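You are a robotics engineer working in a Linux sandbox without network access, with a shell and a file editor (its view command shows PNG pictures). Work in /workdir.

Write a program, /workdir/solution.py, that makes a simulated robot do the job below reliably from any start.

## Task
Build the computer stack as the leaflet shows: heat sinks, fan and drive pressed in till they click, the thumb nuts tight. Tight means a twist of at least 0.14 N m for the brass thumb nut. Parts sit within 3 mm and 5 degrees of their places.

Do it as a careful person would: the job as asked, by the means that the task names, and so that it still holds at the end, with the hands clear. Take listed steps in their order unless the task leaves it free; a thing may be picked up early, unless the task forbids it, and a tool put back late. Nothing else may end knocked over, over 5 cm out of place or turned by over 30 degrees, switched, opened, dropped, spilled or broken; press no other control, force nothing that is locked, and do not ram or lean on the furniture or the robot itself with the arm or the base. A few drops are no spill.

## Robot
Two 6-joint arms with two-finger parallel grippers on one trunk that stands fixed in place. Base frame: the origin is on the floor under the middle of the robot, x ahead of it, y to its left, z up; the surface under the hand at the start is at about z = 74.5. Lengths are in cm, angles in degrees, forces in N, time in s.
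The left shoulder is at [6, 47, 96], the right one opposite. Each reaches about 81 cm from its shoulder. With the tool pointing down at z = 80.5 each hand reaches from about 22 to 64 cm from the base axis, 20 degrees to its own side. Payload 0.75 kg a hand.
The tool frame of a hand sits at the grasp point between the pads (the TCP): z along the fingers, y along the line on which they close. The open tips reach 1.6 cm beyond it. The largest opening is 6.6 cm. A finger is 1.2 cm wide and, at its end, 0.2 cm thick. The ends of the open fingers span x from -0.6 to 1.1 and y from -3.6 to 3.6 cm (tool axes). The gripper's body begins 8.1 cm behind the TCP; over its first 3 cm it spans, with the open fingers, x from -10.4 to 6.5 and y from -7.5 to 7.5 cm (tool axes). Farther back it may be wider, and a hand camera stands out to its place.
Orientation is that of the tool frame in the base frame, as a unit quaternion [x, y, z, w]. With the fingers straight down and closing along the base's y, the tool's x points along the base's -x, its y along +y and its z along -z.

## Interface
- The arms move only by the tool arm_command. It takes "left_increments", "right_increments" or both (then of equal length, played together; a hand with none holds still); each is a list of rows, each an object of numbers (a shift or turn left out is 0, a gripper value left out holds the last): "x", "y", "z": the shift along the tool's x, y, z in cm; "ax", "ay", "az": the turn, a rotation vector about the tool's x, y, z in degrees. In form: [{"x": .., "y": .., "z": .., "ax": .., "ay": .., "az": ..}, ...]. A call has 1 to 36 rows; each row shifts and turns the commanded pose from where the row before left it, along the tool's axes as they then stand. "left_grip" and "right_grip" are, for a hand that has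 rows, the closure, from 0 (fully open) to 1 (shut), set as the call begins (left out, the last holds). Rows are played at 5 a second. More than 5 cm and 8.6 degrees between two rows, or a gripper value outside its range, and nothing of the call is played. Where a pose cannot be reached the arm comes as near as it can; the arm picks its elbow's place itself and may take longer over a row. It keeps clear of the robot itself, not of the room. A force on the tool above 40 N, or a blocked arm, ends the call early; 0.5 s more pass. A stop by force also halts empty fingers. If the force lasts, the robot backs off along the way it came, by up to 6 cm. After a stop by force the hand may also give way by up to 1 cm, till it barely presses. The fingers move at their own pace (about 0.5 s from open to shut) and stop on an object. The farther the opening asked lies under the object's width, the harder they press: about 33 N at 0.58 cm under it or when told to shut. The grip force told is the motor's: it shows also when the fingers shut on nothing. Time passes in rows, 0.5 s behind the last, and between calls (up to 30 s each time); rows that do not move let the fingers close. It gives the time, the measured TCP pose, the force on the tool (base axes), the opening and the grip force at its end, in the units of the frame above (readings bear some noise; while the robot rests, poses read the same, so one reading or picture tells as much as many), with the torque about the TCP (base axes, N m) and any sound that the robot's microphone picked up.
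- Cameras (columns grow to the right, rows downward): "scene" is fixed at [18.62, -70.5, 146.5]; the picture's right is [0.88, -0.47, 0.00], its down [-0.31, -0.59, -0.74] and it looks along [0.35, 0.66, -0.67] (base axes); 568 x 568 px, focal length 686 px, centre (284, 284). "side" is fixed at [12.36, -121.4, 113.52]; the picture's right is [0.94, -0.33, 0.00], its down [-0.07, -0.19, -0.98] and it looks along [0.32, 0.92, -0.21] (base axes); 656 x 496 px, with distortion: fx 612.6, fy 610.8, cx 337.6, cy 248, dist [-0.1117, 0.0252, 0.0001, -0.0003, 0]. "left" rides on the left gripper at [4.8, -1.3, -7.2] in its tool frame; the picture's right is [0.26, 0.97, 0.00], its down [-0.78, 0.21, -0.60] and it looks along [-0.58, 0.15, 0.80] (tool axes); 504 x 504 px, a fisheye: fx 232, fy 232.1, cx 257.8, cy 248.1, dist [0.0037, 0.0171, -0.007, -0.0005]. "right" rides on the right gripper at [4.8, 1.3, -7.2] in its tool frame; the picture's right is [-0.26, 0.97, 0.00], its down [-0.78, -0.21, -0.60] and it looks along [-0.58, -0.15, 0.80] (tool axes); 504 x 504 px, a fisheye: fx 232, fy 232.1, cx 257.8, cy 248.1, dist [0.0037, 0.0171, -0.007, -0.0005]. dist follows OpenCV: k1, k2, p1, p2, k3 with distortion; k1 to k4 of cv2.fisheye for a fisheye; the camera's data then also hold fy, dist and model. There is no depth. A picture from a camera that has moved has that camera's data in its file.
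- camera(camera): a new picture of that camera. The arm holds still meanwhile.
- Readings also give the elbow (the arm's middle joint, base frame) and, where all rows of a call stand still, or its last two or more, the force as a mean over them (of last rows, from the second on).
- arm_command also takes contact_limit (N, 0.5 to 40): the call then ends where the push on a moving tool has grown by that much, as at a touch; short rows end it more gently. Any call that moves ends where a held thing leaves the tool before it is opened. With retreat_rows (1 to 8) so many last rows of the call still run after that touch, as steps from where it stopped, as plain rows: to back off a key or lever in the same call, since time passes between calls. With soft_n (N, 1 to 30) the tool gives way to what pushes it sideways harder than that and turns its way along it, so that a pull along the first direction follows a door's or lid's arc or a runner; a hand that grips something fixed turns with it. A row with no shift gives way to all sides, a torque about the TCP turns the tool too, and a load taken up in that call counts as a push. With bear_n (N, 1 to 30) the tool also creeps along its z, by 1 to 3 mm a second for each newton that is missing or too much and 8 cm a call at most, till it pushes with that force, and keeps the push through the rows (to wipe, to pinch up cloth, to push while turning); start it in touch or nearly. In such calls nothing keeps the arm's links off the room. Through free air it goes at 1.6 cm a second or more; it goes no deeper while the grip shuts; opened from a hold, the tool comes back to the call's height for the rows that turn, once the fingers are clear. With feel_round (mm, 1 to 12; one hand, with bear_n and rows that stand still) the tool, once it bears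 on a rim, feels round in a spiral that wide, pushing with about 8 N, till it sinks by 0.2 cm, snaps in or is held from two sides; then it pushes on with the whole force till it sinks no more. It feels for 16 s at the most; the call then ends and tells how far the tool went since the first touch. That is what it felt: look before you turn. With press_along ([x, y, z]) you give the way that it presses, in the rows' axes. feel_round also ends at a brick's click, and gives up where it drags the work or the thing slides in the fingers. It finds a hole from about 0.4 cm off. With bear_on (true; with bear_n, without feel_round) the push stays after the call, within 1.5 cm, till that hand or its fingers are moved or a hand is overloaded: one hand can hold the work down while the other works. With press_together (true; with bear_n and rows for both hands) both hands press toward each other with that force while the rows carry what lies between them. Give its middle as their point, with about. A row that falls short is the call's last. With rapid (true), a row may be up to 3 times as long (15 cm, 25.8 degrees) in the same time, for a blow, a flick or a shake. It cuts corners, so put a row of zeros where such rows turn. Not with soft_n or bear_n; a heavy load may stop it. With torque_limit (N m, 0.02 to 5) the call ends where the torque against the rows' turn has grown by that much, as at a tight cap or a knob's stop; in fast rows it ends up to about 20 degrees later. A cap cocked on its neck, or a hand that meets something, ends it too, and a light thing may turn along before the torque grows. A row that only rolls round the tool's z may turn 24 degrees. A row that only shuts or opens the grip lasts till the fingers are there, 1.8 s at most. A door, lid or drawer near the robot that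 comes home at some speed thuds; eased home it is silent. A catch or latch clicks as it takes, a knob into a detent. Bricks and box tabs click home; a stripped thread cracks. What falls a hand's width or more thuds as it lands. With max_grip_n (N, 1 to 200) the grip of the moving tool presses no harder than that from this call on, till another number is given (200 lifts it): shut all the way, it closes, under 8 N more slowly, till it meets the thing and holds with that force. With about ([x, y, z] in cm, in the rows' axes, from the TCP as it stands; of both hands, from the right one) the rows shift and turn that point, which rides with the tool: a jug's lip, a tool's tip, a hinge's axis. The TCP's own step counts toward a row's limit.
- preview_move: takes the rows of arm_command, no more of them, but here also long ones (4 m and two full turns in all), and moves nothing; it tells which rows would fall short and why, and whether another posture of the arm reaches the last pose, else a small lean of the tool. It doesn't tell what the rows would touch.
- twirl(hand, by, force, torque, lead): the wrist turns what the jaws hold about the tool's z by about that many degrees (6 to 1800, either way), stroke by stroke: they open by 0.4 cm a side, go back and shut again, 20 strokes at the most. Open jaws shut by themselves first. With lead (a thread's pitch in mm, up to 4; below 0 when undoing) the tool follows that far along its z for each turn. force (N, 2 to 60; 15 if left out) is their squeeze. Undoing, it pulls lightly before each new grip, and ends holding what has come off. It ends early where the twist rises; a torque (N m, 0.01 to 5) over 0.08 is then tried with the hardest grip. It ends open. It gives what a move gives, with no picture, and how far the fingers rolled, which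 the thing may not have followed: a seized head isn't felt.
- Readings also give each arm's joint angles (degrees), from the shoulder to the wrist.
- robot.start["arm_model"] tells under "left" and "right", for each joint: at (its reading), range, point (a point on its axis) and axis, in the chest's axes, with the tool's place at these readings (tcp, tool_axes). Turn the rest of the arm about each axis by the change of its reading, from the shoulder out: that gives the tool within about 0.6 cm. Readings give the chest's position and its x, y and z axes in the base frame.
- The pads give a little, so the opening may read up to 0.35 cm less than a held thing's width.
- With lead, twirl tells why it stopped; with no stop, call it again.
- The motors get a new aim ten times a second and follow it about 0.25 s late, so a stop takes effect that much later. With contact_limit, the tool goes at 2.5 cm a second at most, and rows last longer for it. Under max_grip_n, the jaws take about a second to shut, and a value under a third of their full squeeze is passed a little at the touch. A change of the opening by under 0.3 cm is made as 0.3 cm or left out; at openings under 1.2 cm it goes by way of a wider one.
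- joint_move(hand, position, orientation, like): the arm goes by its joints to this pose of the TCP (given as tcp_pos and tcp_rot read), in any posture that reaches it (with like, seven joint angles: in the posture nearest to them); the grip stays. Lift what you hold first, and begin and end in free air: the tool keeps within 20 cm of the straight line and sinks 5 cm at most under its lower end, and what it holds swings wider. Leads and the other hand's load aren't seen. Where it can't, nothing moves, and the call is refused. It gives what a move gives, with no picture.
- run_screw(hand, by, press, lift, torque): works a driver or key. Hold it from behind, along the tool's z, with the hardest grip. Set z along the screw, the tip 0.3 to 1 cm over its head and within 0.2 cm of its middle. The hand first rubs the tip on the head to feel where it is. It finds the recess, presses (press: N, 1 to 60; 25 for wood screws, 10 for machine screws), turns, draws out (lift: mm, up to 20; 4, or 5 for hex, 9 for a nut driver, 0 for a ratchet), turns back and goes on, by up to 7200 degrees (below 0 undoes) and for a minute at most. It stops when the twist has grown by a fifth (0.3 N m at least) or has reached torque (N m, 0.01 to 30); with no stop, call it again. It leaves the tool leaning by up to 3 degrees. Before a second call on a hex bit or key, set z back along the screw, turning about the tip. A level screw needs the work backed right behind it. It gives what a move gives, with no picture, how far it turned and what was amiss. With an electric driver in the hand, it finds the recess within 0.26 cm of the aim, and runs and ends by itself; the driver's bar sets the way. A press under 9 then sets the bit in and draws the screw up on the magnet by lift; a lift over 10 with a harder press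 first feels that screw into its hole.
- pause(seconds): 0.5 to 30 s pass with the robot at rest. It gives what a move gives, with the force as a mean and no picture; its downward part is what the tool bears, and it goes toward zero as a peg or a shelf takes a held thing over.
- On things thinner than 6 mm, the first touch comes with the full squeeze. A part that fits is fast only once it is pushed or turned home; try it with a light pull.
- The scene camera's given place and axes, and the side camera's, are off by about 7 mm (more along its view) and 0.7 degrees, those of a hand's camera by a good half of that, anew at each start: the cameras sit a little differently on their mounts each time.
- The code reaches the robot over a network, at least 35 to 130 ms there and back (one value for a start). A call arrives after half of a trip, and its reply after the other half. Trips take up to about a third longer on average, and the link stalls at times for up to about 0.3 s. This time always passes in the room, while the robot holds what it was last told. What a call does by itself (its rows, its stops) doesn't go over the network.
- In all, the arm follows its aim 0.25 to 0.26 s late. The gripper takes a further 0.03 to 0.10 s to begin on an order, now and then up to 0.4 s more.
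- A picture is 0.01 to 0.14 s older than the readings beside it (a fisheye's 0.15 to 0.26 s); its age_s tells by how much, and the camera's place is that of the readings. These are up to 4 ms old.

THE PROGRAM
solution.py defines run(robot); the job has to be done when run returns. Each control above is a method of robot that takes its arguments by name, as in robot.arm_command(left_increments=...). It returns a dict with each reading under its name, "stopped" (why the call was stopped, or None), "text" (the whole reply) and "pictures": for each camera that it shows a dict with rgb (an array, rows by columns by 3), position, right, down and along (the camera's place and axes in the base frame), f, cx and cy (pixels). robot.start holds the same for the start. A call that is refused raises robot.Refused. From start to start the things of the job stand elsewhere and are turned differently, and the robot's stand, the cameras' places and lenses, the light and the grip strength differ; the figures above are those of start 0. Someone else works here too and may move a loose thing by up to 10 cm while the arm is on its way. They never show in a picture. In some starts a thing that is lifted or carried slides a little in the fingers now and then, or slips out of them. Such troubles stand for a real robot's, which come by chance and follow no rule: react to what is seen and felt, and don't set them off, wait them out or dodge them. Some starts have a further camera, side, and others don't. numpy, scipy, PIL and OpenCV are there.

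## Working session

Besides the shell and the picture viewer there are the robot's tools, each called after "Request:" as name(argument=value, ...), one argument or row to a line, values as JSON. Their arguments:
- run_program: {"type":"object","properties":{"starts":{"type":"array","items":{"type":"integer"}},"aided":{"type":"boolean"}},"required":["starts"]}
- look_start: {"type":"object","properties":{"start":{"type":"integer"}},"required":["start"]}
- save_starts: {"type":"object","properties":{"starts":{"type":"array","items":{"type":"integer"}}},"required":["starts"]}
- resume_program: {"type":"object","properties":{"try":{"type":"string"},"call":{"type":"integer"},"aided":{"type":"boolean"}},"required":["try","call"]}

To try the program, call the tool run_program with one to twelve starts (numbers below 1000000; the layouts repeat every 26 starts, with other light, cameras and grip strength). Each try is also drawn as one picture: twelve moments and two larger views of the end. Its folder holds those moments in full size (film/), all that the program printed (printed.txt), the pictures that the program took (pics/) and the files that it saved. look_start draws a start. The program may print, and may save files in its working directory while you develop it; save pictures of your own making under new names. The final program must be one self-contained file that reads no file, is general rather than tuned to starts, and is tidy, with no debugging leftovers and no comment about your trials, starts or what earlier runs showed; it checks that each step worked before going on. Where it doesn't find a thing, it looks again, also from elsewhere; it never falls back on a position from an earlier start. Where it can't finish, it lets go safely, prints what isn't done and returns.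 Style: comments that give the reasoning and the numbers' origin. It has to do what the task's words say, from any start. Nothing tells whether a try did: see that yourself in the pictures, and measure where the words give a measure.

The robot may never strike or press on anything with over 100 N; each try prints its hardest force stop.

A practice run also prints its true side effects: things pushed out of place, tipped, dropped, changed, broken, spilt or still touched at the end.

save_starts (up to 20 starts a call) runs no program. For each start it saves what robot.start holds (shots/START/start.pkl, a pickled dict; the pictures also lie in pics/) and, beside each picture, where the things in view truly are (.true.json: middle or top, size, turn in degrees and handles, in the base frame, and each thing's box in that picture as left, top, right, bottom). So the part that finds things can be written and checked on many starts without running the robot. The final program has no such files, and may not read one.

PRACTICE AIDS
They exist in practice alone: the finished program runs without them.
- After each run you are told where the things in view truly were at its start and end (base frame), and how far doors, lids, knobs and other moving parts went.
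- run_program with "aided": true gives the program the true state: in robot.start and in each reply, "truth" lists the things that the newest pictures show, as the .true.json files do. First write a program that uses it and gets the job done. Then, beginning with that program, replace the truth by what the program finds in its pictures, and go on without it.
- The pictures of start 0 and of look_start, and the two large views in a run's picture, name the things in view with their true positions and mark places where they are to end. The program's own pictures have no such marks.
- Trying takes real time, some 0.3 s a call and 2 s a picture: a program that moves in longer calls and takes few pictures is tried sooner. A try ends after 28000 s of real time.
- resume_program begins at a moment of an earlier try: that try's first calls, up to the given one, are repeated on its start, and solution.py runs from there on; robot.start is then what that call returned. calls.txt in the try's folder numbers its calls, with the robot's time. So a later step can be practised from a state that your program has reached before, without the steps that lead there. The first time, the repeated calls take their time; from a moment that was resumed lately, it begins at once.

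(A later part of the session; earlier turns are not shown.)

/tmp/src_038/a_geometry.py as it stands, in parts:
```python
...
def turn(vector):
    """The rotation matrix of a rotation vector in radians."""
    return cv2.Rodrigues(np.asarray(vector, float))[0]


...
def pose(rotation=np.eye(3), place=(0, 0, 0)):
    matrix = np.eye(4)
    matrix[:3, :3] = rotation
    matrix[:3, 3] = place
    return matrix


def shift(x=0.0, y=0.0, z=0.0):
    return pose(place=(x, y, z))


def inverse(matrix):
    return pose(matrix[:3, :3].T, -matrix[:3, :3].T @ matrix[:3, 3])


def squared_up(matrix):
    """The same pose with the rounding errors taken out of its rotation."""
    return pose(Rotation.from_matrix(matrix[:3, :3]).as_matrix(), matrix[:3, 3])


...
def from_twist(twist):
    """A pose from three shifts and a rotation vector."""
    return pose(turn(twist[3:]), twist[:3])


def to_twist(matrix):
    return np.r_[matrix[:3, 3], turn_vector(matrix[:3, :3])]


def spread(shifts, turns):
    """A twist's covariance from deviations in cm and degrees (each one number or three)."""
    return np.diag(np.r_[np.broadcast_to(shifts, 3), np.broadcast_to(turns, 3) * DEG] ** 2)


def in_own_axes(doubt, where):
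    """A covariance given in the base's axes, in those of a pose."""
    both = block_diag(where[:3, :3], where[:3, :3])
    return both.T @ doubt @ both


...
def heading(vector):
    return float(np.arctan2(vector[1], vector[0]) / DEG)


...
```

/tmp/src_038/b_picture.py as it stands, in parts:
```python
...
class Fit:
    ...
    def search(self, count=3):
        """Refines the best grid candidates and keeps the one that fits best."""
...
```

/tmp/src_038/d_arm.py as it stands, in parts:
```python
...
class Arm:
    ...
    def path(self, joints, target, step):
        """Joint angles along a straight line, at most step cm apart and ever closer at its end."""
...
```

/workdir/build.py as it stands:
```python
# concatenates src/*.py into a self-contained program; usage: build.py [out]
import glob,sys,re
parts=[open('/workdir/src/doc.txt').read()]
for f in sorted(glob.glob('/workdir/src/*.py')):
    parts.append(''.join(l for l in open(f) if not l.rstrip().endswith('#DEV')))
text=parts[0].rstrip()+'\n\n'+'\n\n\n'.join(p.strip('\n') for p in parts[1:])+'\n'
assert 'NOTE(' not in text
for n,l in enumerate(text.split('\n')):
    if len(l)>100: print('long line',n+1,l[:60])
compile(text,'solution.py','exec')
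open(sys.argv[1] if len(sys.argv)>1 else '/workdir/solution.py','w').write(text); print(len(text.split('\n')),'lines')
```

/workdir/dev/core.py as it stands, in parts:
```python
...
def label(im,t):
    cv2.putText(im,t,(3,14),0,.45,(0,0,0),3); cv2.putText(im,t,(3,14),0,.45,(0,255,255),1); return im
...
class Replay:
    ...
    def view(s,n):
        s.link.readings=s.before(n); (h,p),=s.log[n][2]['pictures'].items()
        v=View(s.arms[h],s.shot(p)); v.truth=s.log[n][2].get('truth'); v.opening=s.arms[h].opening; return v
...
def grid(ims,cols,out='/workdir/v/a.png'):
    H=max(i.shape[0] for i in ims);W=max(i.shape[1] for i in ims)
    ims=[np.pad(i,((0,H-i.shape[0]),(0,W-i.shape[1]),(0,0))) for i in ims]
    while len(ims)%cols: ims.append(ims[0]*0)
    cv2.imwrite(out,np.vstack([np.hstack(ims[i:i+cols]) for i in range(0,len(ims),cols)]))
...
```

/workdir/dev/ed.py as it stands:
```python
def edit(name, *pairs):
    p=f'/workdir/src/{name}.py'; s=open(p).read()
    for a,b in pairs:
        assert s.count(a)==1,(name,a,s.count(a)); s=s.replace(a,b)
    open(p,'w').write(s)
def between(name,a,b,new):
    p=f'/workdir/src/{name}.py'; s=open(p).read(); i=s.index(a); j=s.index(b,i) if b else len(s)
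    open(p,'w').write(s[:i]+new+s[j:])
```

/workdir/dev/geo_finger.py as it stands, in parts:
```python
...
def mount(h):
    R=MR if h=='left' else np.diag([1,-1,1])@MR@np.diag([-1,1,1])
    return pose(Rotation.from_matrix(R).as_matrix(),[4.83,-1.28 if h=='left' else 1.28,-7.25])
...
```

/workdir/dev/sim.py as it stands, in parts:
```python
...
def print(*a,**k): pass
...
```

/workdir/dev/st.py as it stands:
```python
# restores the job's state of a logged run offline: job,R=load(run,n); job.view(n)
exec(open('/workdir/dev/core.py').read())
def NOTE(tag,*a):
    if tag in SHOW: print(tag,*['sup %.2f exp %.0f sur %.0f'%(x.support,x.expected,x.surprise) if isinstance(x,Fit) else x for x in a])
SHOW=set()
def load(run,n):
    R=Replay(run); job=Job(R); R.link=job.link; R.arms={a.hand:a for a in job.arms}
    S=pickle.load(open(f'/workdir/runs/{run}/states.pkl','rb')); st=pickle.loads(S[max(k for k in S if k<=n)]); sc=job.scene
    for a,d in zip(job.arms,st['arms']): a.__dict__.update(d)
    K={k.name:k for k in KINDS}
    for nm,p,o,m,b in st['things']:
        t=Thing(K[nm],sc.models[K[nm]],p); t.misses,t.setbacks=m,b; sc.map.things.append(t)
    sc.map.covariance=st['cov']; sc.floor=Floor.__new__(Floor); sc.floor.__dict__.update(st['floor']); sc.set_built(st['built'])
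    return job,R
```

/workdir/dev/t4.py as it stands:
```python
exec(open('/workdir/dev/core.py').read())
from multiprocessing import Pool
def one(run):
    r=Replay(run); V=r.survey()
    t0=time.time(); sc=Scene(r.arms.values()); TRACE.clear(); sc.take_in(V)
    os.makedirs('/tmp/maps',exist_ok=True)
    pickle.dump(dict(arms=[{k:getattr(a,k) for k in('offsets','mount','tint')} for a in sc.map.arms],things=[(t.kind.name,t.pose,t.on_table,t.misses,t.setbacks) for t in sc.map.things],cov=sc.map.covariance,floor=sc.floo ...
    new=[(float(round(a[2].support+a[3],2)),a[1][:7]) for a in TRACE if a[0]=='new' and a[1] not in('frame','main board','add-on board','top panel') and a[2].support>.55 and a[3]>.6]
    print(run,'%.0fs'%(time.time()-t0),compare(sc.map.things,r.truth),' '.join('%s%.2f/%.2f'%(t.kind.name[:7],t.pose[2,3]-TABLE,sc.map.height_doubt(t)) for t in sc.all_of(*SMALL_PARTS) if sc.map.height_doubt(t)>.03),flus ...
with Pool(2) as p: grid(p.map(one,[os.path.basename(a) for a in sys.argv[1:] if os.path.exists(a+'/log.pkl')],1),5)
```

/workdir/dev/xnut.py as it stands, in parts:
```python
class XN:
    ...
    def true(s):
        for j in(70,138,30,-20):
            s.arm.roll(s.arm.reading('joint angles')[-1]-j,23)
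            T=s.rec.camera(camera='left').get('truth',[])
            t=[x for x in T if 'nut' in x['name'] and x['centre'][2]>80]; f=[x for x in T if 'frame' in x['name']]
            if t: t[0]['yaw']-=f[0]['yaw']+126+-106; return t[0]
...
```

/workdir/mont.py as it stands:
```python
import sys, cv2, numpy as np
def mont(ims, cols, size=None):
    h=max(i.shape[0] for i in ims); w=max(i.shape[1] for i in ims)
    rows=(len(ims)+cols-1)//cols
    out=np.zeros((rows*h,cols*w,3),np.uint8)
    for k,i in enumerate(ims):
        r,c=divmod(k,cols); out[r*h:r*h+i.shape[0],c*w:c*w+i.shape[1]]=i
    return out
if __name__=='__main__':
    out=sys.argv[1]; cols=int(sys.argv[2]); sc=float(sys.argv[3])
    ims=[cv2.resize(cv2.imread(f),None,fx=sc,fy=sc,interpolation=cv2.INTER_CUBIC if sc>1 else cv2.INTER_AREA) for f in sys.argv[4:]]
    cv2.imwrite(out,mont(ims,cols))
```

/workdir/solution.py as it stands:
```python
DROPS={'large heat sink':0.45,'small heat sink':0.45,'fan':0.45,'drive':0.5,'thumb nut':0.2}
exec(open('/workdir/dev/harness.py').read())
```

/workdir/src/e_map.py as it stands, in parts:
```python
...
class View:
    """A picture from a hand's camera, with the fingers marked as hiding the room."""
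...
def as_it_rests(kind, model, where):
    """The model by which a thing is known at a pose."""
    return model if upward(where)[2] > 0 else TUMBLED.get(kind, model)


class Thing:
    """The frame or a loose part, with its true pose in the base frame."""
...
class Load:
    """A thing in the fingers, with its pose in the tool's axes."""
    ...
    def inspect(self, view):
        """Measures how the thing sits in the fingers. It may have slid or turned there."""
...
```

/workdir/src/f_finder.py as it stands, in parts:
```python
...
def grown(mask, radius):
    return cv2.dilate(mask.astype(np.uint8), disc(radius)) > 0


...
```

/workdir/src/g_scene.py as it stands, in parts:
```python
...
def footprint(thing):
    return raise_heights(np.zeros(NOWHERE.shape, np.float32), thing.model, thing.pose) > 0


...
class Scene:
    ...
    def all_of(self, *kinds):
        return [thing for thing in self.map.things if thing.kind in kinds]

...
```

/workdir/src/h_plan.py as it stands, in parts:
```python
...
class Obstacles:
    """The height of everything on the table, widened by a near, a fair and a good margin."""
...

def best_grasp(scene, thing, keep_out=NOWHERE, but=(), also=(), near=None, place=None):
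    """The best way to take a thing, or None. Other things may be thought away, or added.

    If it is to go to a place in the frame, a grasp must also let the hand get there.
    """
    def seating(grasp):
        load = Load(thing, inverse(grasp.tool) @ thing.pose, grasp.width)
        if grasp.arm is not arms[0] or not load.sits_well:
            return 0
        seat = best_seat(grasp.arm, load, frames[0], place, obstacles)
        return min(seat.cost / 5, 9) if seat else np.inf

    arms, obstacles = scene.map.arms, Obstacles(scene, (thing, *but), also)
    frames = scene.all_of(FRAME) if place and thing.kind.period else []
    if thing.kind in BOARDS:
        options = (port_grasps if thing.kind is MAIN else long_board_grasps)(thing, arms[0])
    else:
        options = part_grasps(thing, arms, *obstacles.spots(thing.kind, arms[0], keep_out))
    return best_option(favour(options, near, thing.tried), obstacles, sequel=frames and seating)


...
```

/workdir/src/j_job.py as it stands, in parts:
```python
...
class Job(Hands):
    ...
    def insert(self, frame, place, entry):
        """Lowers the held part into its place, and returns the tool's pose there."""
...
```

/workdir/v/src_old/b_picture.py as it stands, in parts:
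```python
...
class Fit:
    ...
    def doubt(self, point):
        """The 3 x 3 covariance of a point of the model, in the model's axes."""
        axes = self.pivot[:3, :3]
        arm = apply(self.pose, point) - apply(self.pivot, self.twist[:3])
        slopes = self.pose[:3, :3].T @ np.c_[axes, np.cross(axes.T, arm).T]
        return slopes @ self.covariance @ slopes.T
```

```bash
cd /workdir && cat > /tmp/l5.py <<'E'
exec(open('/workdir/dev/st.py').read())
from multiprocessing import Pool
D=pickle.load(open('/tmp/l4.pkl','rb')); K={k.name:k for k in KINDS}
class A: pass
def fits(d,prior):
    a=A(); a.mount=d['mount']; a.opening=d['opening']; a.load=None; a.joints=a.offsets=np.zeros(6)
    v=View(a,dict(d['shot'],rgb=cv2.imdecode(d['shot']['rgb'],1)[...,::-1])); out=[]
    for mean,doubt in((0,spread([0.08,0.05,0.07],[1,1.5,1])),(0,spread([0.3,0.06,0.3],[2,6,2])),(0,spread([0.6,0.08,0.6],[3,14,3])),(.35,spread([.08,.05,.12],[1.5,3,1.5])),(0,spread([.3,.06,.08],[2,6,2])),(0,spread([.08,.05,.3],[1.5,3,1.5]))):
        g=shift(z=mean)@prior
        f=Fit(v.picture,K[d['kind']].model,inverse(a.mount)@g,in_own_axes(doubt,g)).search()
        P=a.mount@f.pose; out.append((f.support,f.expected,f.surprise,*P[:3,3],heading(-P[[2,0],2])))
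    return out
def job(d):
    p=d['prior']; c=shift(PAD_X,0,TIP-.4)
    return [fits(d,q) for q in(p,shift(z=-.35)@p,shift(.25)@p,shift(-.25)@p,c@pose(turn((0,8*DEG,0)))@inverse(c)@p,c@pose(turn((0,-8*DEG,0)))@inverse(c)@p)]
if __name__=='__main__':
    R=np.array(Pool(os.cpu_count()).map(job,D)); pickle.dump(R,open('/tmp/l5.pkl','wb')); print(R.shape)
E
nproc; time python /tmp/l5.py
```

```text
2
(337, 6, 6, 7)
real	6m12.718s
user	10m26.664s
sys	0m42.465s
```

```bash
cd /workdir && cat > /tmp/l6.py <<'E'
import pickle,numpy as np
np.set_printoptions(precision=2,suppress=True,linewidth=200)
R=pickle.load(open('/tmp/l5.pkl','rb')); D=pickle.load(open('/tmp/l4.pkl','rb'))
long=np.array([d['kind'][0]=='l' for d in D]); ref=R[:,0,0,3:]
def old(F):
    b=0; m=lambda f:f[0]*f[1]-.25*f[1]-.5*f[2]
    for i in(1,2):
        if m(F[i])>m(F[b])+.08*F[b][1]: b=i
    return b
def rule(order,margins,w=.5):
    def r(F):
        s=[F[i][0]-w*F[i][2]/F[i][1]-m for i,m in zip(order,margins)]; return order[int(np.argmax(s))]
    return r
print('narrow fit minus prior',np.percentile(ref[:,:3]-[d['prior'][:3,3] for d in D],[2,50,98],axis=0).tolist().__repr__()[:0], (ref[:,:3]-[d['prior'][:3,3] for d in D]).std(0),(ref[:,:3]-[d['prior'][:3,3] for d in D]).mean(0))
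for name,r in [('old',old),('sup012',rule([0,1,2],[0,.08,.16])),('0312',rule([0,3,1,2],[0,.03,.12,.2])),('03412',rule([0,3,4,1,2],[0,.03,.06,.16,.2])),('0342',rule([0,3,4,2],[0,.03,.06,.2])),('0542',rule([0,5,4,2],[0,.04,.06,.2])),('0542b',rule([0,5,4,2],[0,.04,.08,.16])),('052',rule([0,5,2],[0,.05,.16])),('042',rule([0,4,2],[0,.08,.16]))]:
  for sel,nm in((long,'L'),(~long,'S')):
    line=f'{name:7}{nm}'
    for c,cn in enumerate(['none','slide','x+','x-','t+','t-']):
        E=np.array([F[r(F)][3:] for F in R[sel,c]])-ref[sel]
        line+=f' | {cn} x {np.percentile(abs(E[:,0]),90):.2f} z {np.percentile(abs(E[:,2]),90):.2f} t {np.percentile(abs(E[:,3]),90):3.1f}'
    print(line)
E
python /tmp/l6.py
```

```text
narrow fit minus prior  [0.06 0.02 0.03] [-0.05 -0.    0.01]
old    L | none x 0.13 z 0.39 t 2.9 | slide x 0.13 z 0.40 t 3.0 | x+ x 0.13 z 0.40 t 2.9 | x- x 0.11 z 0.31 t 2.3 | t+ x 0.15 z 0.47 t 3.7 | t- x 0.14 z 0.46 t 3.7
old    S | none x 0.07 z 0.15 t 0.5 | slide x 0.05 z 0.17 t 1.2 | x+ x 0.06 z 0.14 t 0.7 | x- x 0.07 z 0.19 t 0.6 | t+ x 0.07 z 0.18 t 0.7 | t- x 0.07 z 0.15 t 0.8
sup012 L | none x 0.08 z 0.23 t 1.3 | slide x 0.13 z 0.38 t 2.9 | x+ x 0.08 z 0.25 t 1.5 | x- x 0.10 z 0.27 t 1.9 | t+ x 0.15 z 0.47 t 3.7 | t- x 0.13 z 0.27 t 2.0
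sup012 S | none x 0.05 z 0.07 t 0.4 | slide x 0.10 z 0.29 t 1.3 | x+ x 0.05 z 0.13 t 0.7 | x- x 0.07 z 0.17 t 0.6 | t+ x 0.07 z 0.17 t 0.7 | t- x 0.07 z 0.15 t 0.8
0312   L | none x 0.08 z 0.27 t 1.9 | slide x 0.02 z 0.04 t 0.3 | x+ x 0.08 z 0.25 t 1.5 | x- x 0.14 z 0.38 t 2.9 | t+ x 0.15 z 0.47 t 3.7 | t- x 0.16 z 0.41 t 3.9
0312   S | none x 0.04 z 0.03 t 0.5 | slide x 0.01 z 0.04 t 0.5 | x+ x 0.05 z 0.13 t 0.7 | x- x 0.14 z 0.35 t 1.3 | t+ x 0.07 z 0.17 t 0.7 | t- x 0.07 z 0.17 t 0.8
03412  L | none x 0.08 z 0.27 t 1.9 | slide x 0.02 z 0.05 t 0.3 | x+ x 0.03 z 0.04 t 0.6 | x- x 0.14 z 0.38 t 2.8 | t+ x 0.15 z 0.44 t 3.8 | t- x 0.15 z 0.39 t 2.8
03412  S | none x 0.04 z 0.04 t 0.7 | slide x 0.01 z 0.04 t 0.5 | x+ x 0.02 z 0.03 t 0.5 | x- x 0.13 z 0.34 t 1.1 | t+ x 0.02 z 0.03 t 0.4 | t- x 0.04 z 0.05 t 0.8
0342   L | none x 0.08 z 0.27 t 1.9 | slide x 0.02 z 0.05 t 0.3 | x+ x 0.03 z 0.04 t 0.6 | x- x 0.14 z 0.38 t 2.8 | t+ x 0.15 z 0.44 t 3.8 | t- x 0.15 z 0.39 t 2.8
0342   S | none x 0.04 z 0.04 t 0.7 | slide x 0.01 z 0.04 t 0.5 | x+ x 0.02 z 0.03 t 0.5 | x- x 0.13 z 0.34 t 1.1 | t+ x 0.02 z 0.03 t 0.4 | t- x 0.04 z 0.05 t 0.8
0542   L | none x 0.05 z 0.14 t 0.7 | slide x 0.04 z 0.13 t 0.9 | x+ x 0.03 z 0.04 t 0.6 | x- x 0.13 z 0.36 t 2.3 | t+ x 0.15 z 0.44 t 3.8 | t- x 0.12 z 0.36 t 2.4
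0542   S | none x 0.03 z 0.04 t 0.4 | slide x 0.07 z 0.27 t 1.4 | x+ x 0.02 z 0.03 t 0.5 | x- x 0.11 z 0.25 t 0.7 | t+ x 0.02 z 0.03 t 0.4 | t- x 0.03 z 0.04 t 0.8
0542b  L | none x 0.05 z 0.15 t 0.8 | slide x 0.11 z 0.34 t 2.1 | x+ x 0.14 z 0.46 t 3.5 | x- x 0.13 z 0.36 t 2.4 | t+ x 0.15 z 0.47 t 3.8 | t- x 0.15 z 0.46 t 3.7
0542b  S | none x 0.03 z 0.04 t 0.3 | slide x 0.07 z 0.23 t 1.2 | x+ x 0.03 z 0.03 t 0.6 | x- x 0.11 z 0.27 t 0.8 | t+ x 0.08 z 0.21 t 0.9 | t- x 0.05 z 0.06 t 0.9
052    L | none x 0.05 z 0.16 t 0.8 | slide x 0.11 z 0.34 t 2.4 | x+ x 0.15 z 0.46 t 3.6 | x- x 0.13 z 0.36 t 2.4 | t+ x 0.15 z 0.47 t 3.8 | t- x 0.15 z 0.46 t 3.7
052    S | none x 0.00 z 0.00 t 0.0 | slide x 0.09 z 0.29 t 1.3 | x+ x 0.09 z 0.23 t 0.8 | x- x 0.12 z 0.29 t 0.8 | t+ x 0.09 z 0.23 t 0.9 | t- x 0.09 z 0.25 t 0.9
042    L | none x 0.06 z 0.07 t 0.8 | slide x 0.13 z 0.40 t 3.0 | x+ x 0.14 z 0.46 t 3.5 | x- x 0.15 z 0.48 t 3.8 | t+ x 0.15 z 0.47 t 3.8 | t- x 0.15 z 0.46 t 3.7
042    S | none x 0.02 z 0.03 t 0.3 | slide x 0.11 z 0.31 t 1.4 | x+ x 0.03 z 0.03 t 0.6 | x- x 0.05 z 0.06 t 0.5 | t+ x 0.08 z 0.21 t 0.9 | t- x 0.04 z 0.05 t 0.9
```

```bash
cd /workdir && python - <<'E'
s=open('/tmp/l5.py').read()
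a=s.index("    for mean,doubt in"); b=s.index("    return out")
s=s[:a]+'''    for mean,doubt in((0,spread([0.07,0.05,0.05],[1,1.5,1])),(0,spread([0.25,0.06,0.2],[2,5,2])),(0,spread([0.6,0.08,0.4],[3,14,3])),(.35,spread([.07,.05,.1],[1.5,2.5,1.5]))):
        g=shift(z=mean)@prior; doubt=in_own_axes(doubt,g); ray=np.r_[inverse(inverse(a.mount)@g)[:3,3],0,0,0]
        f=Fit(v.picture,K[d['kind']].model,inverse(a.mount)@g,doubt+.04**2*np.outer(ray,ray)).search()
        P=g@from_twist(doubt@f.prior@f.twist); out.append((f.support,f.expected,f.surprise,*P[:3,3],heading(-P[[2,0],2])))
'''+s[b:]
s=s.replace("map(job,D)","map(job,D[::3])").replace("l5.pkl","l7.pkl")
open('/tmp/l7.py','w').write(s)
s=open('/tmp/l6.py').read()
s=s.replace("l5.pkl","l7.pkl").replace("open('/tmp/l4.pkl','rb'))","open('/tmp/l4.pkl','rb'))[::3]")
a=s.index("for name,r in"); b=s.index("  for sel,nm")
s=s[:a]+"for name,r in [('012',rule([0,1,2],[0,.08,.16])),('0312',rule([0,3,1,2],[0,.04,.08,.16])),('0312b',rule([0,3,1,2],[0,.07,.1,.16])),('0312c',rule([0,3,1,2],[0,.02,.12,.2]))]:\n"+s[b:]
open('/tmp/l8.py','w').write(s)
E
python /tmp/l7.py; python /tmp/l8.py
```

```text
(113, 6, 4, 7)
narrow fit minus prior  [0.06 0.02 0.01] [-0.04  0.   -0.01]
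012    L | none x 0.00 z 0.00 t 0.0 | slide x 0.12 z 0.32 t 1.8 | x+ x 0.03 z 0.07 t 2.4 | x- x 0.05 z 0.13 t 2.3 | t+ x 0.04 z 0.07 t 3.7 | t- x 0.07 z 0.24 t 3.1
012    S | none x 0.01 z 0.01 t 0.7 | slide x 0.13 z 0.32 t 0.9 | x+ x 0.02 z 0.07 t 0.9 | x- x 0.05 z 0.09 t 0.7 | t+ x 0.03 z 0.07 t 1.0 | t- x 0.04 z 0.07 t 1.4
0312   L | none x 0.00 z 0.00 t 0.0 | slide x 0.12 z 0.32 t 1.0 | x+ x 0.03 z 0.07 t 2.4 | x- x 0.18 z 0.40 t 2.3 | t+ x 0.04 z 0.07 t 3.7 | t- x 0.07 z 0.24 t 3.1
0312   S | none x 0.01 z 0.01 t 0.8 | slide x 0.13 z 0.32 t 0.8 | x+ x 0.02 z 0.07 t 0.9 | x- x 0.18 z 0.38 t 0.7 | t+ x 0.03 z 0.07 t 1.0 | t- x 0.04 z 0.07 t 1.4
0312b  L | none x 0.00 z 0.00 t 0.0 | slide x 0.12 z 0.32 t 1.1 | x+ x 0.03 z 0.07 t 2.4 | x- x 0.17 z 0.40 t 2.3 | t+ x 0.05 z 0.09 t 3.8 | t- x 0.07 z 0.24 t 3.1
0312b  S | none x 0.01 z 0.01 t 0.7 | slide x 0.13 z 0.32 t 0.8 | x+ x 0.02 z 0.07 t 0.9 | x- x 0.18 z 0.38 t 0.8 | t+ x 0.04 z 0.07 t 1.0 | t- x 0.04 z 0.07 t 1.4
0312c  L | none x 0.02 z 0.06 t 0.7 | slide x 0.12 z 0.32 t 1.0 | x+ x 0.03 z 0.06 t 2.4 | x- x 0.19 z 0.40 t 0.8 | t+ x 0.04 z 0.07 t 3.9 | t- x 0.11 z 0.31 t 4.9
0312c  S | none x 0.00 z 0.00 t 0.0 | slide x 0.13 z 0.32 t 0.7 | x+ x 0.02 z 0.06 t 0.9 | x- x 0.19 z 0.39 t 0.7 | t+ x 0.05 z 0.07 t 1.2 | t- x 0.04 z 0.07 t 1.4
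```

```bash
cd /workdir && python - <<'E'
import sys; sys.path.insert(0,'dev')
from ed import *
between('e_map','''        mount, best = view.arm.mount, None''','''        return best.support > 0.33
''','''        guess, best = inverse(view.arm.mount) @ self.pose, None
        model = as_it_rests(self.kind, self.model, self.origin.pose)
        # Blur changes a thin tube's apparent width, and so its distance, by some 4 percent.
        ray = 0.04 * np.r_[inverse(guess)[:3, 3], 0, 0, 0] * (self.kind in SPACERS)
        for doubt in (spread([0.08, 0.05, 0.07], [1.0, 1.5, 1.0]),
                      spread([0.3, 0.06, 0.3], [2, 6, 2]), spread([0.6, 0.08, 0.6], [3, 14, 3])):
            doubt = in_own_axes(doubt, self.pose)
            fit = Fit(view.picture, model, guess, doubt + np.outer(ray, ray)).search()
            if best is None or fit.merit > best.merit + 0.08 * best.expected:
                best, found = fit, squared_up(self.pose @ from_twist(doubt @ fit.prior @ fit.twist))
        NOTE("load", self.kind.name, best, to_twist(found @ inverse(self.pose)), found[:3, 3])  #DEV
        if best.support > 0.33:
            self.pose = found
''')
E
cat > /tmp/l9.py <<'E'
exec(open('/workdir/dev/st.py').read())
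D=pickle.load(open('/tmp/l4.pkl','rb')); K={k.name:k for k in KINDS}
class A: pass
E=[]
for d in D[1::3]:
    a=A(); a.mount=d['mount']; a.opening=d['opening']; a.load=None; a.joints=a.offsets=np.zeros(6)
    v=View(a,dict(d['shot'],rgb=cv2.imdecode(d['shot']['rgb'],1)[...,::-1])); k=K[d['kind']]
    l=Load(Thing(k,k.model,np.eye(4)),d['prior'],1.3); p0=l.pose.copy(); ok=l.inspect(v)
    E.append((*(l.pose-p0)[:3,3],l.lean,ok))
print(np.percentile(E,[0,5,50,95,100],axis=0))
E
python /tmp/l9.py; python dev/t4.py runs/034_start8[0-3] 2>&1 | cut -c1-200 | tail -5; python build.py && cat src/doc.txt
```

```text
[[-0.26 -0.04 -0.15  0.09  1.  ]
 [-0.16 -0.03 -0.04  0.14  1.  ]
 [-0.02  0.   -0.    0.53  1.  ]
 [ 0.04  0.04  0.23  3.87  1.  ]
 [ 0.08  0.09  0.49  7.1   1.  ]]
034_start80 20s nuts 4 maxerr [0.6  0.21 0.11]  long sp0.54/0.08 short s0.58/0.07
034_start81 25s nuts 4 maxerr [0.66 0.3  0.22]  short s0.62/0.07
034_start83 18s nuts 4 maxerr [0.31 0.12 0.14]  long sp0.60/0.08
034_start82 25s nuts 4 maxerr [0.55 0.21 0.13] MISSING fan [37.6, 21.0, 75.1] tilt 0 
2843 lines
"""Builds the computer stack as the leaflet shows it.

The hand cameras map the table. Edge models of the parts, fitted to the pictures,
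give the parts' poses and at the same time the errors of the arms. The left arm
pulls the frame within its reach and builds; parts that lie too far off are first
set down nearer. Each part is measured in the fingers before it goes in.
"""
```

```bash
cd /workdir && python - <<'E'
import sys; sys.path.insert(0,'dev')
from ed import *
edit('e_map',('''            if best is None or fit.merit > best.merit + 0.08 * best.expected:
''','''            # A pose mustn't win merely by putting more of its edges out beyond the fingers.
            if best is None or (fit.merit / max(fit.expected, best.expected, 1)
                                > best.merit / max(best.expected, 1) + 0.08):
'''))
E
python /tmp/l9.py; grep -n "new fan\|grasp.*main\|step" runs/034_start82/notes.txt | head -5
```

```text
[[-0.26 -0.04 -0.15  0.09  1.  ]
 [-0.16 -0.03 -0.04  0.14  1.  ]
 [-0.02  0.   -0.    0.53  1.  ]
 [ 0.04  0.04  0.14  2.61  1.  ]
 [ 0.08  0.06  0.49  7.1   1.  ]]
68:32 t49 new fan sup 0.32 exp 100 sur 5 0.00 99.47 [49.78 36.25 74.35]
184:42 t104 new fan sup 0.35 exp 100 sur 26 0.51 62.48 [49.31 37.85 74.88]
190:44 t111 new fan sup 0.56 exp 81 sur 13 0.67 61.73 [49.13 37.16 74.17]
209:51 t137 step 0
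234:64 t182 grasp left main board [39.49 19.1  76.52] 2.10 24.27
```

```bash
cd /workdir && python build.py
```

```text
2845 lines
```

Request:
run_program(
  starts=[112,113,114,115],
)

```text
start 112: the program ran to its end; ended at 2168 s after 903 calls; force stops 0; side effects: none; picture: runs/039_start112/film.png
truly, at the start (base frame, cm): stack frame middle [53.2, 4.9, 78.2], turned -80.0 degrees; main board middle [39.3, 7.9, 76.2], turned -86.0 degrees; add-on board middle [45.6, 24.3, 76.2], turned -93.0 degrees; vented top panel middle [54.8, 23.9, 75.8], turned -93.0 degrees; long spacer middle [45.3, 13.2, 76.0], turned -178.0 degrees; short spacer middle [38.3, -24.4, 75.6], turned -91.0 degrees; long spacer middle [55.7, -7.4, 76.0], turned 145.0 degrees; short spacer middle [28.8, 13.3, 75.6], turned -45.0 degrees; long spacer middle [48.9, -19.4, 76.6], turned 91.0 degrees; short spacer middle [57.0, -20.6, 75.6], turned 141.0 degrees; long spacer middle [44.0, 0.8, 76.0], turned 111.0 degrees; short spacer middle [49.1, -10.4, 75.6], turned -10.0 degrees; large heat sink middle [36.3, -0.3, 75.3], turned 116.0 degrees; small heat sink middle [45.1, -5.5, 75.2], turned -77.0 degrees; small fan middle [29.6, -13.7, 75.1], turned 176.0 degrees; finned drive middle [40.4, 13.6, 75.1], turned 65.0 degrees
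truly, at the end (base frame, cm): stack frame middle [41.1, 11.2, 78.2], turned -36.0 degrees; main board middle [27.4, -8.8, 77.4], turned -93.0 degrees; add-on board middle [45.6, 24.3, 76.2], turned -93.0 degrees; vented top panel middle [54.8, 23.9, 75.8], turned -93.0 degrees; long spacer middle [29.3, 30.9, 76.0], turned -164.0 degrees; short spacer middle [38.3, -24.4, 75.6], turned -91.0 degrees; long spacer middle [55.7, -7.4, 76.0], turned 145.0 degrees; short spacer middle [28.8, 13.3, 75.6], turned -45.0 degrees; long spacer middle [48.9, -19.4, 76.6], turned 91.0 degrees; short spacer middle [57.0, -20.6, 75.6], turned 141.0 degrees; long spacer middle [44.0, 0.8, 76.0], turned 111.0 degrees; short spacer middle [49.1, -10.4, 75.6], turned -10.0 degrees; large heat sink middle [35.9, -1.4, 75.3], turned 114.0 degrees; small heat sink middle [45.1, -5.5, 75.2], turned -77.0 degrees; small fan middle [29.6, -14.8, 75.1], turned -165.0 degrees; finned drive middle [30.4, 2.3, 75.1], turned 59.0 degrees
main board: no main board can be seen
main board: no main board can be seen
main board: no main board can be seen
main board: no main board can be seen
main board: no main board can be seen
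main board: no main board can be seen
main board: no main board can be seen
main board: no main board can be seen
main board: no main board can be seen
main board: no main board can be seen
not done: main board, large heat sink, small heat sink, long spacer, long spacer, long spacer, long spacer, add-on board, fan, drive, short spacer, short spacer, short spacer, short spacer, top panel, thumb nut, thumb nut, thumb nut, thumb nut

start 113: the program ran to its end; ended at 1912 s after 1063 calls; force stops 0; side effects: none; picture: runs/039_start113/film.png
truly, at the start (base frame, cm): stack frame middle [49.5, 10.0, 78.2], turned -90.0 degrees; main board middle [36.4, 23.4, 75.4], turned -13.0 degrees; add-on board middle [41.3, 36.0, 76.2], turned -92.0 degrees; vented top panel middle [50.5, 35.8, 75.8], turned -92.0 degrees; long spacer middle [29.5, -17.9, 76.0], turned -94.0 degrees; short spacer middle [51.5, -12.6, 76.2], turned -172.0 degrees; long spacer middle [58.3, 20.9, 76.0], turned -126.0 degrees; short spacer middle [38.6, -12.7, 75.6], turned -124.0 degrees; long spacer middle [70.8, -19.7, 76.0], turned 101.0 degrees; short spacer middle [59.9, -7.3, 75.6], turned 168.0 degrees; long spacer middle [28.8, -14.1, 76.0], turned 175.0 degrees; short spacer middle [55.7, -15.0, 75.6], turned -126.0 degrees; large heat sink middle [41.8, 7.8, 75.3], turned 1.0 degrees; small heat sink middle [41.5, -17.6, 75.2], turned -79.0 degrees; small fan middle [58.8, 0.2, 75.1], turned -161.0 degrees; finned drive middle [36.7, 6.4, 75.1], turned -19.0 degrees
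truly, at the end (base frame, cm): stack frame middle [47.8, 17.8, 78.2], turned -127.0 degrees; main board middle [47.8, 17.8, 77.1], turned -127.0 degrees; add-on board middle [47.7, 17.9, 79.1], turned -127.0 degrees; vented top panel middle [47.7, 17.8, 81.1], turned -127.0 degrees; long spacer middle [52.8, 20.9, 77.1], turned -15.0 degrees; short spacer middle [49.4, 23.7, 79.8], turned -33.0 degrees; long spacer middle [49.4, 23.6, 77.1], turned 113.0 degrees; short spacer middle [42.6, 14.7, 79.8], turned 156.0 degrees; long spacer middle [46.1, 12.0, 77.1], turned 45.0 degrees; short spacer middle [46.1, 12.0, 79.8], turned 159.0 degrees; long spacer middle [42.7, 14.7, 77.1], turned 106.0 degrees; short spacer middle [52.8, 21.0, 79.8], turned -11.0 degrees; large heat sink middle [49.2, 18.0, 77.3], turned 53.0 degrees; small heat sink middle [46.0, 15.1, 77.2], turned 52.0 degrees; small fan middle [49.1, 19.7, 79.4], turned 53.0 degrees; finned drive middle [46.1, 15.7, 79.4], turned -127.0 degrees

start 114: the program ran to its end; ended at 1593 s after 887 calls; force stops 0; side effects: none; picture: runs/039_start114/film.png
truly, at the start (base frame, cm): stack frame middle [47.1, 28.7, 78.2], turned -91.0 degrees; main board middle [30.2, 37.9, 75.4], turned 162.0 degrees; add-on board middle [38.1, 50.8, 76.2], turned -79.0 degrees; vented top panel middle [47.2, 52.5, 75.8], turned -79.0 degrees; long spacer middle [35.7, 2.8, 76.6], turned 52.0 degrees; short spacer middle [51.6, -8.5, 75.6], turned 142.0 degrees; long spacer middle [58.3, -8.1, 76.0], turned 48.0 degrees; short spacer middle [26.5, 18.4, 75.6], turned -18.0 degrees; long spacer middle [27.0, 1.8, 76.0], turned -85.0 degrees; short spacer middle [30.8, 18.7, 75.6],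 turned 74.0 degrees; long spacer middle [50.5, 16.4, 76.0], turned -23.0 degrees; short spacer middle [59.1, 4.6, 75.6], turned -146.0 degrees; large heat sink middle [59.1, 24.5, 75.3], turned 32.0 degrees; small heat sink middle [59.0, -2.7, 75.2], turned 150.0 degrees; small fan middle [38.9, 20.1, 75.1], turned -97.0 degrees; finned drive middle [38.2, 31.0, 75.1], turned 8.0 degrees
truly, at the end (base frame, cm): stack frame middle [45.7, 28.9, 78.2], turned -110.0 degrees; main board middle [45.7, 28.8, 77.1], turned -110.0 degrees; add-on board middle [45.7, 28.9, 79.1], turned -111.0 degrees; vented top panel middle [45.7, 28.8, 81.1], turned -111.0 degrees; long spacer middle [45.6, 34.9, 77.1], turned -29.0 degrees; short spacer middle [49.7, 33.4, 79.8], turned -54.0 degrees; long spacer middle [45.8, 22.9, 77.1], turned 12.0 degrees; short spacer middle [45.6, 34.9, 79.8], turned -173.0 degrees; long spacer middle [41.7, 24.4, 77.1], turned 122.0 degrees; short spacer middle [41.6, 24.4, 79.8], turned -111.0 degrees; long spacer middle [49.6, 33.4, 77.1], turned 124.0 degrees; short spacer middle [45.8, 22.9, 79.8], turned 139.0 degrees; large heat sink middle [47.0, 29.4, 77.3], turned 160.0 degrees; small heat sink middle [44.8, 25.8, 77.2], turned -111.0 degrees; small fan middle [46.5, 31.0, 79.4], turned 69.0 degrees; finned drive middle [44.7, 26.4, 79.4], turned -111.0 degrees

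start 115: the program ran to its end; ended at 1975 s after 1075 calls; force stops 0; side effects: none; picture: runs/039_start115/film.png
truly, at the start (base frame, cm): stack frame middle [43.3, 10.3, 78.2], turned -74.0 degrees; main board middle [25.0, 12.1, 76.7], turned -43.0 degrees; add-on board middle [38.0, 28.8, 76.2], turned -89.0 degrees; vented top panel middle [47.2, 29.0, 75.8], turned -89.0 degrees; long spacer middle [59.0, -3.6, 76.0], turned -115.0 degrees; short spacer middle [28.5, -1.1, 75.6], turned -167.0 degrees; long spacer middle [55.5, -2.0, 76.0], turned -134.0 degrees; short spacer middle [56.8, 6.4, 75.6], turned 0.0 degrees; long spacer middle [63.4, -8.9, 76.0], turned 20.0 degrees; short spacer middle [25.8, -19.1, 75.6], turned -150.0 degrees; long spacer middle [36.9, -22.9, 76.0], turned 73.0 degrees; short spacer middle [41.3, -3.4, 75.6], turned -99.0 degrees; large heat sink middle [30.4, -8.7, 75.3], turned 165.0 degrees; small heat sink middle [57.4, -25.3, 75.2], turned 75.0 degrees; small fan middle [26.8, 13.7, 75.1], turned -116.0 degrees; finned drive middle [58.2, 18.2, 75.1], turned 56.0 degrees
truly, at the end (base frame, cm): stack frame middle [38.6, 12.7, 78.2], turned -114.0 degrees; main board middle [38.6, 12.7, 77.1], turned -115.0 degrees; add-on board middle [38.6, 12.8, 79.1], turned -114.0 degrees; vented top panel middle [38.6, 12.7, 81.1], turned -114.0 degrees; long spacer middle [38.3, 6.7, 77.1], turned -168.0 degrees; short spacer middle [38.9, 18.7, 79.8], turned 5.0 degrees; long spacer middle [34.4, 8.5, 77.1], turned 170.0 degrees; short spacer middle [38.3, 6.7, 79.8], turned -70.0 degrees; long spacer middle [42.9, 17.0, 77.1], turned 38.0 degrees; short spacer middle [34.3, 8.5, 79.8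], turned 140.0 degrees; long spacer middle [38.9, 18.7, 77.1], turned -132.0 degrees; short spacer middle [42.9, 16.9, 79.8], turned -18.0 degrees; large heat sink middle [39.9, 13.2, 77.3], turned -115.0 degrees; small heat sink middle [37.5, 9.7, 77.2], turned -114.0 degrees; small fan middle [39.5, 14.9, 79.4], turned -24.0 degrees; finned drive middle [37.5, 10.3, 79.4], turned -114.0 degrees
fan: the fingers missed the fan
fan: the fan isn't where it was
thumb nut: the frame isn't where it was
```

```bash
cd /workdir && ls runs/039_start112 runs/039_start112/film; ls runs/039_start112/pics | wc -l; ls runs/039_start112/pics | head -8
```

```text
runs/039_start112:
calls.txt
film
film.png
pics
printed.txt
solution.py

runs/039_start112/film:
00_0s.png
01_42s.png
02_110s.png
03_204s.png
04_299s.png
05_464s.png
06_713s.png
07_1010s.png
08_1330s.png
09_1660s.png
10_1943s.png
11_2168s.png
812
000_left.json
000_left.png
000_right.json
000_right.png
000_scene.json
000_scene.png
000_side.json
000_side.png
```

View /workdir/runs/039_start112/film.png

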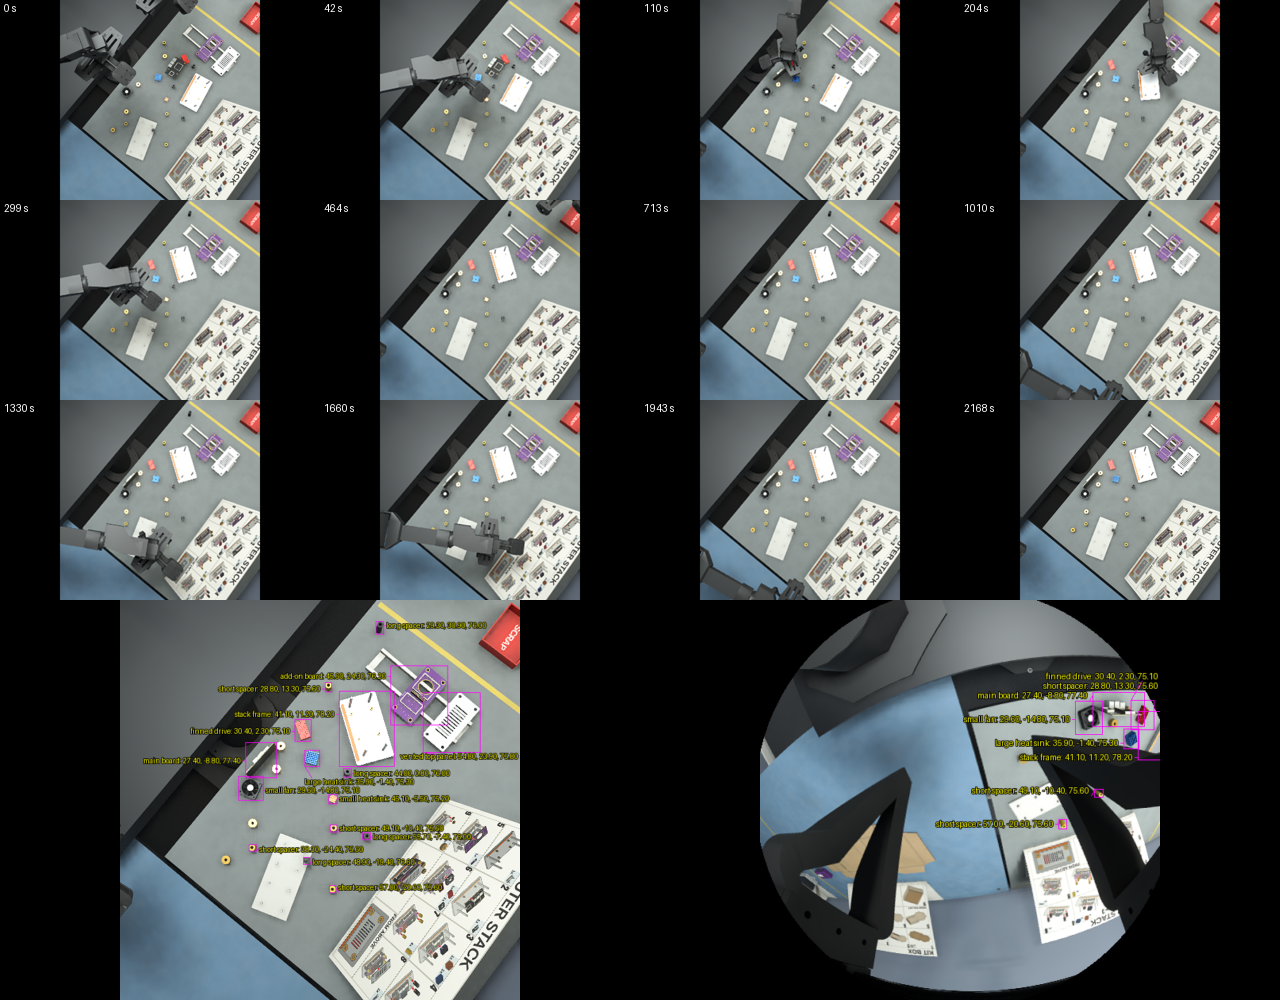

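```bash
cd /workdir && sed -n '30,75p' runs/039_start112/calls.txt | tr '\n' ';'; ls runs/039_start112/pics/*.png | sed -n '16,32p' | tr '\n' ' '; python - <<'E'
exec(open('/workdir/dev/core.py').read())
fs=sorted(glob.glob('runs/039_start112/pics/*.png'))[17:25]
ims=[label(cv2.resize(cv2.imread(f),(400,400)),f[-13:]) for f in fs]
for k in('01_42s','02_110s','03_204s'):
    im=cv2.imread(f'runs/039_start112/film/{k}.png'); ims.append(label(cv2.resize(im[100:320,130:350],(400,400)),k))
grid(ims,4)
E
```

```text
30 48.0 s camera;31 50.4 s arm_command;32 50.5 s camera;33 84.7 s arm_command;34 90.3 s arm_command;35 90.4 s camera;36 92.0 s arm_command;37 93.5 s arm_command;38 94.6 s arm_command;39 96.1 s arm_command;40 97.7 s arm_command;41 97.8 s camera;42 100.4 s arm_command;43 100.5 s camera;44 103.0 s arm_command;45 104.4 s arm_command;46 106.0 s arm_command;47 107.0 s arm_command;48 108.0 s arm_command;49 109.6 s arm_command;50 116.9 s arm_command;51 119.1 s arm_command;52 119.1 s camera;53 121.0 s arm_command;54 122.6 s arm_command;55 124.2 s arm_command;56 125.1 s arm_command;57 126.7 s arm_command;58 126.8 s camera;59 129.9 s arm_command;60 130.0 s camera;61 131.6 s arm_command;62 133.0 s arm_command;63 134.4 s arm_command;64 135.4 s arm_command;65 136.3 s arm_command;66 137.9 s arm_command;67 155.4 s arm_command;68 155.5 s camera;69 157.9 s arm_command;70 159.3 s arm_command;71 160.7 s arm_command;72 161.7 s arm_command;73 163.3 s arm_command;74 163.4 s camera;75 165.9 s arm_command;runs/039_start112/pics/037_right.png runs/039_start112/pics/039_right.png runs/039_start112/pics/044_left.png runs/039_start112/pics/051_left.png runs/039_start112/pics/053_left.png runs/039_start112/pics/065_left.png runs/039_start112/pics/072_left.png runs/039_start112/pics/074_left.png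 runs/039_start112/pics/084_left.png runs/039_start112/pics/090_left.png runs/039_start112/pics/093_left.png runs/039_start112/pics/103_left.png runs/039_start112/pics/113_left.png runs/039_start112/pics/116_left.png runs/039_start112/pics/126_left.png runs/039_start112/pics/129_left.png runs/039_start112/pics/131_left.png 
```

View /workdir/v/a.png

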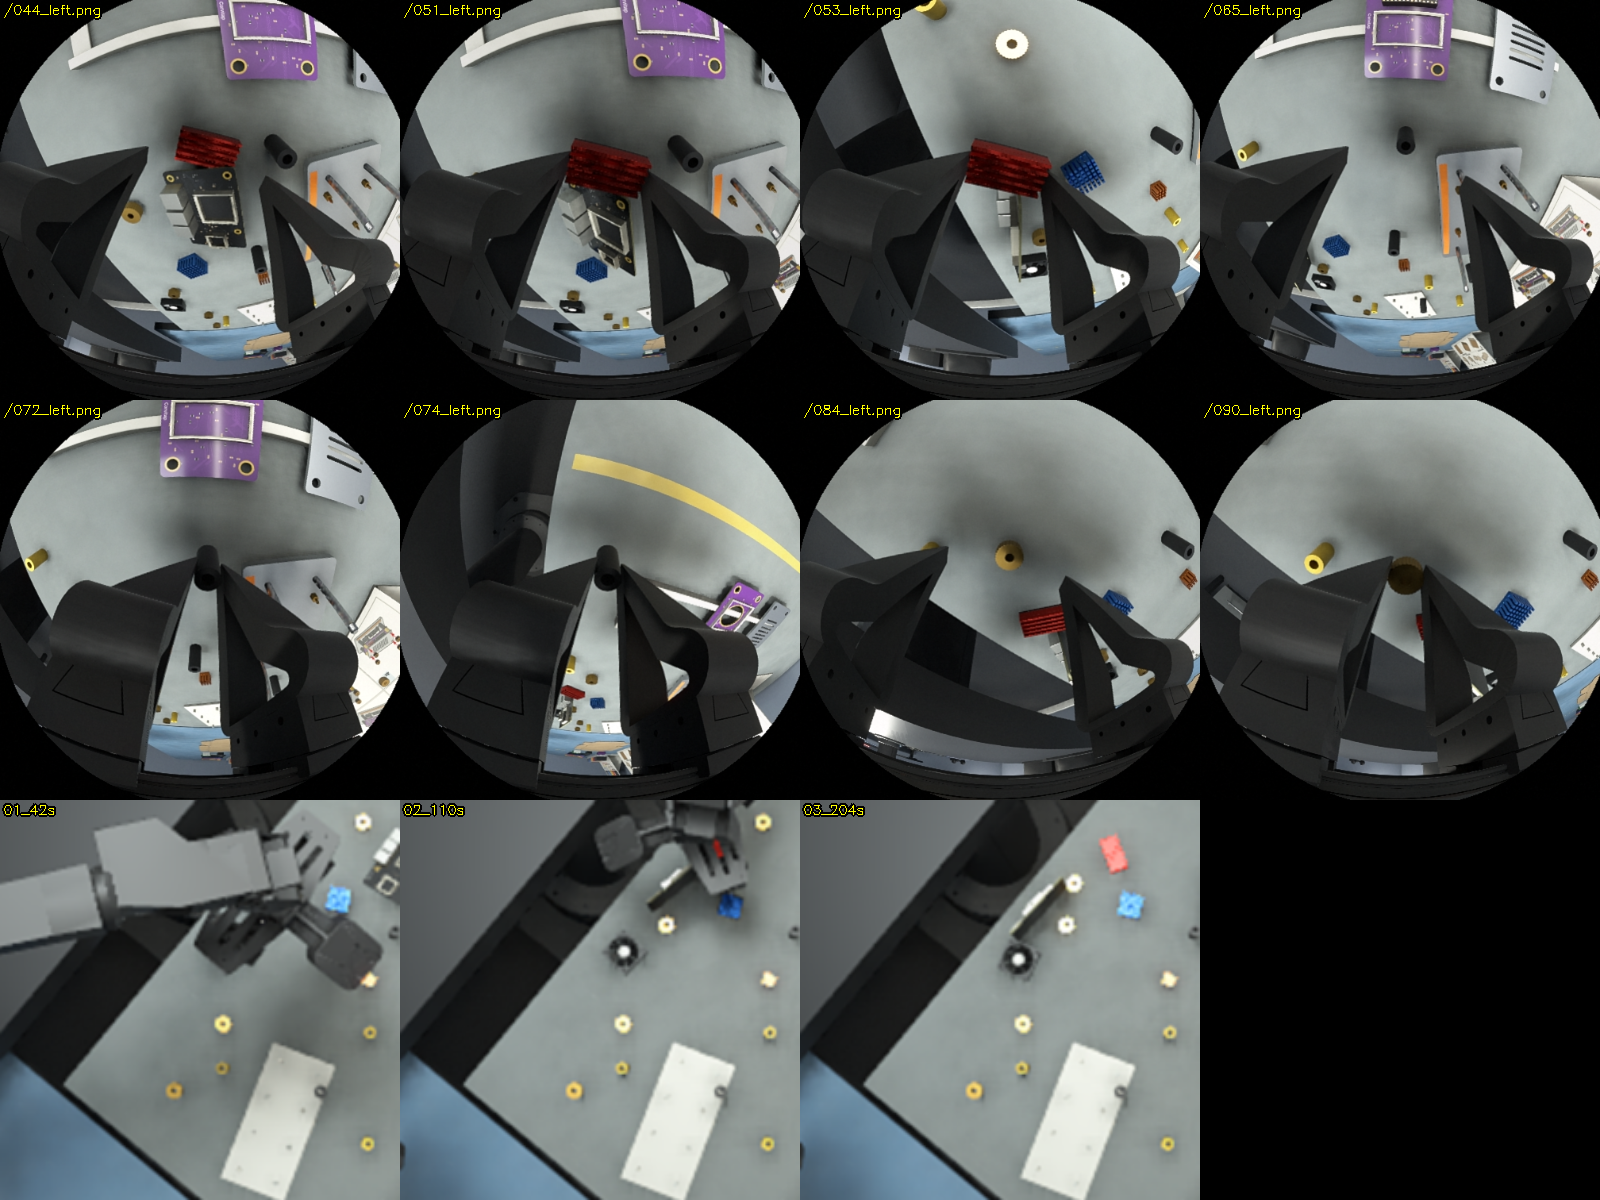

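```bash
cd /workdir && python - <<'E'
import sys; sys.path.insert(0,'dev')
from ed import *
edit('h_plan',
('''    arms, obstacles = scene.map.arms, Obstacles(scene, (thing, *but), also)
''','''    # Lifting a part that the main board leans on would tip the board over.
    if any(leans_on(board, thing) for board in scene.all_of(MAIN) if board not in (thing, *but)):
        return None
    arms, obstacles = scene.map.arms, Obstacles(scene, (thing, *but), also)
'''),
('''def best_grasp(scene''','''def leans_on(board, thing):
    """Whether a raised board lies over a part. After three setbacks, that no longer counts."""
    return not board.on_table and board.setbacks < 3 and thing.kind in SMALL_PARTS and (
        grown(footprint(board), 0.5 / CELL) & footprint(thing)).any()


def best_grasp(scene'''))
E
echo "exec(open('/workdir/dev/harness.py').read())" > solution.py; python - <<'E'
import json,glob
for n in range(26):
    T={}
    for f in glob.glob(f'/workdir/shots/{n}/pics/*.true.json'):
        J=json.load(open(f)); J=J if isinstance(J,list) else J.get('things',J)
        for t in J: T[t['name']]=t
    t=T.get('main board'); print(n,t and t['tilt'],end='; ')
E
```

```text
0 0; 1 0; 2 0; 3 0; 4 24; 5 0; 6 9; 7 16; 8 17; 9 0; 10 0; 11 31; 12 0; 13 0; 14 33; 15 0; 16 0; 17 0; 18 13; 19 17; 20 0; 21 0; 22 11; 23 0; 24 0; 25 11; 
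```

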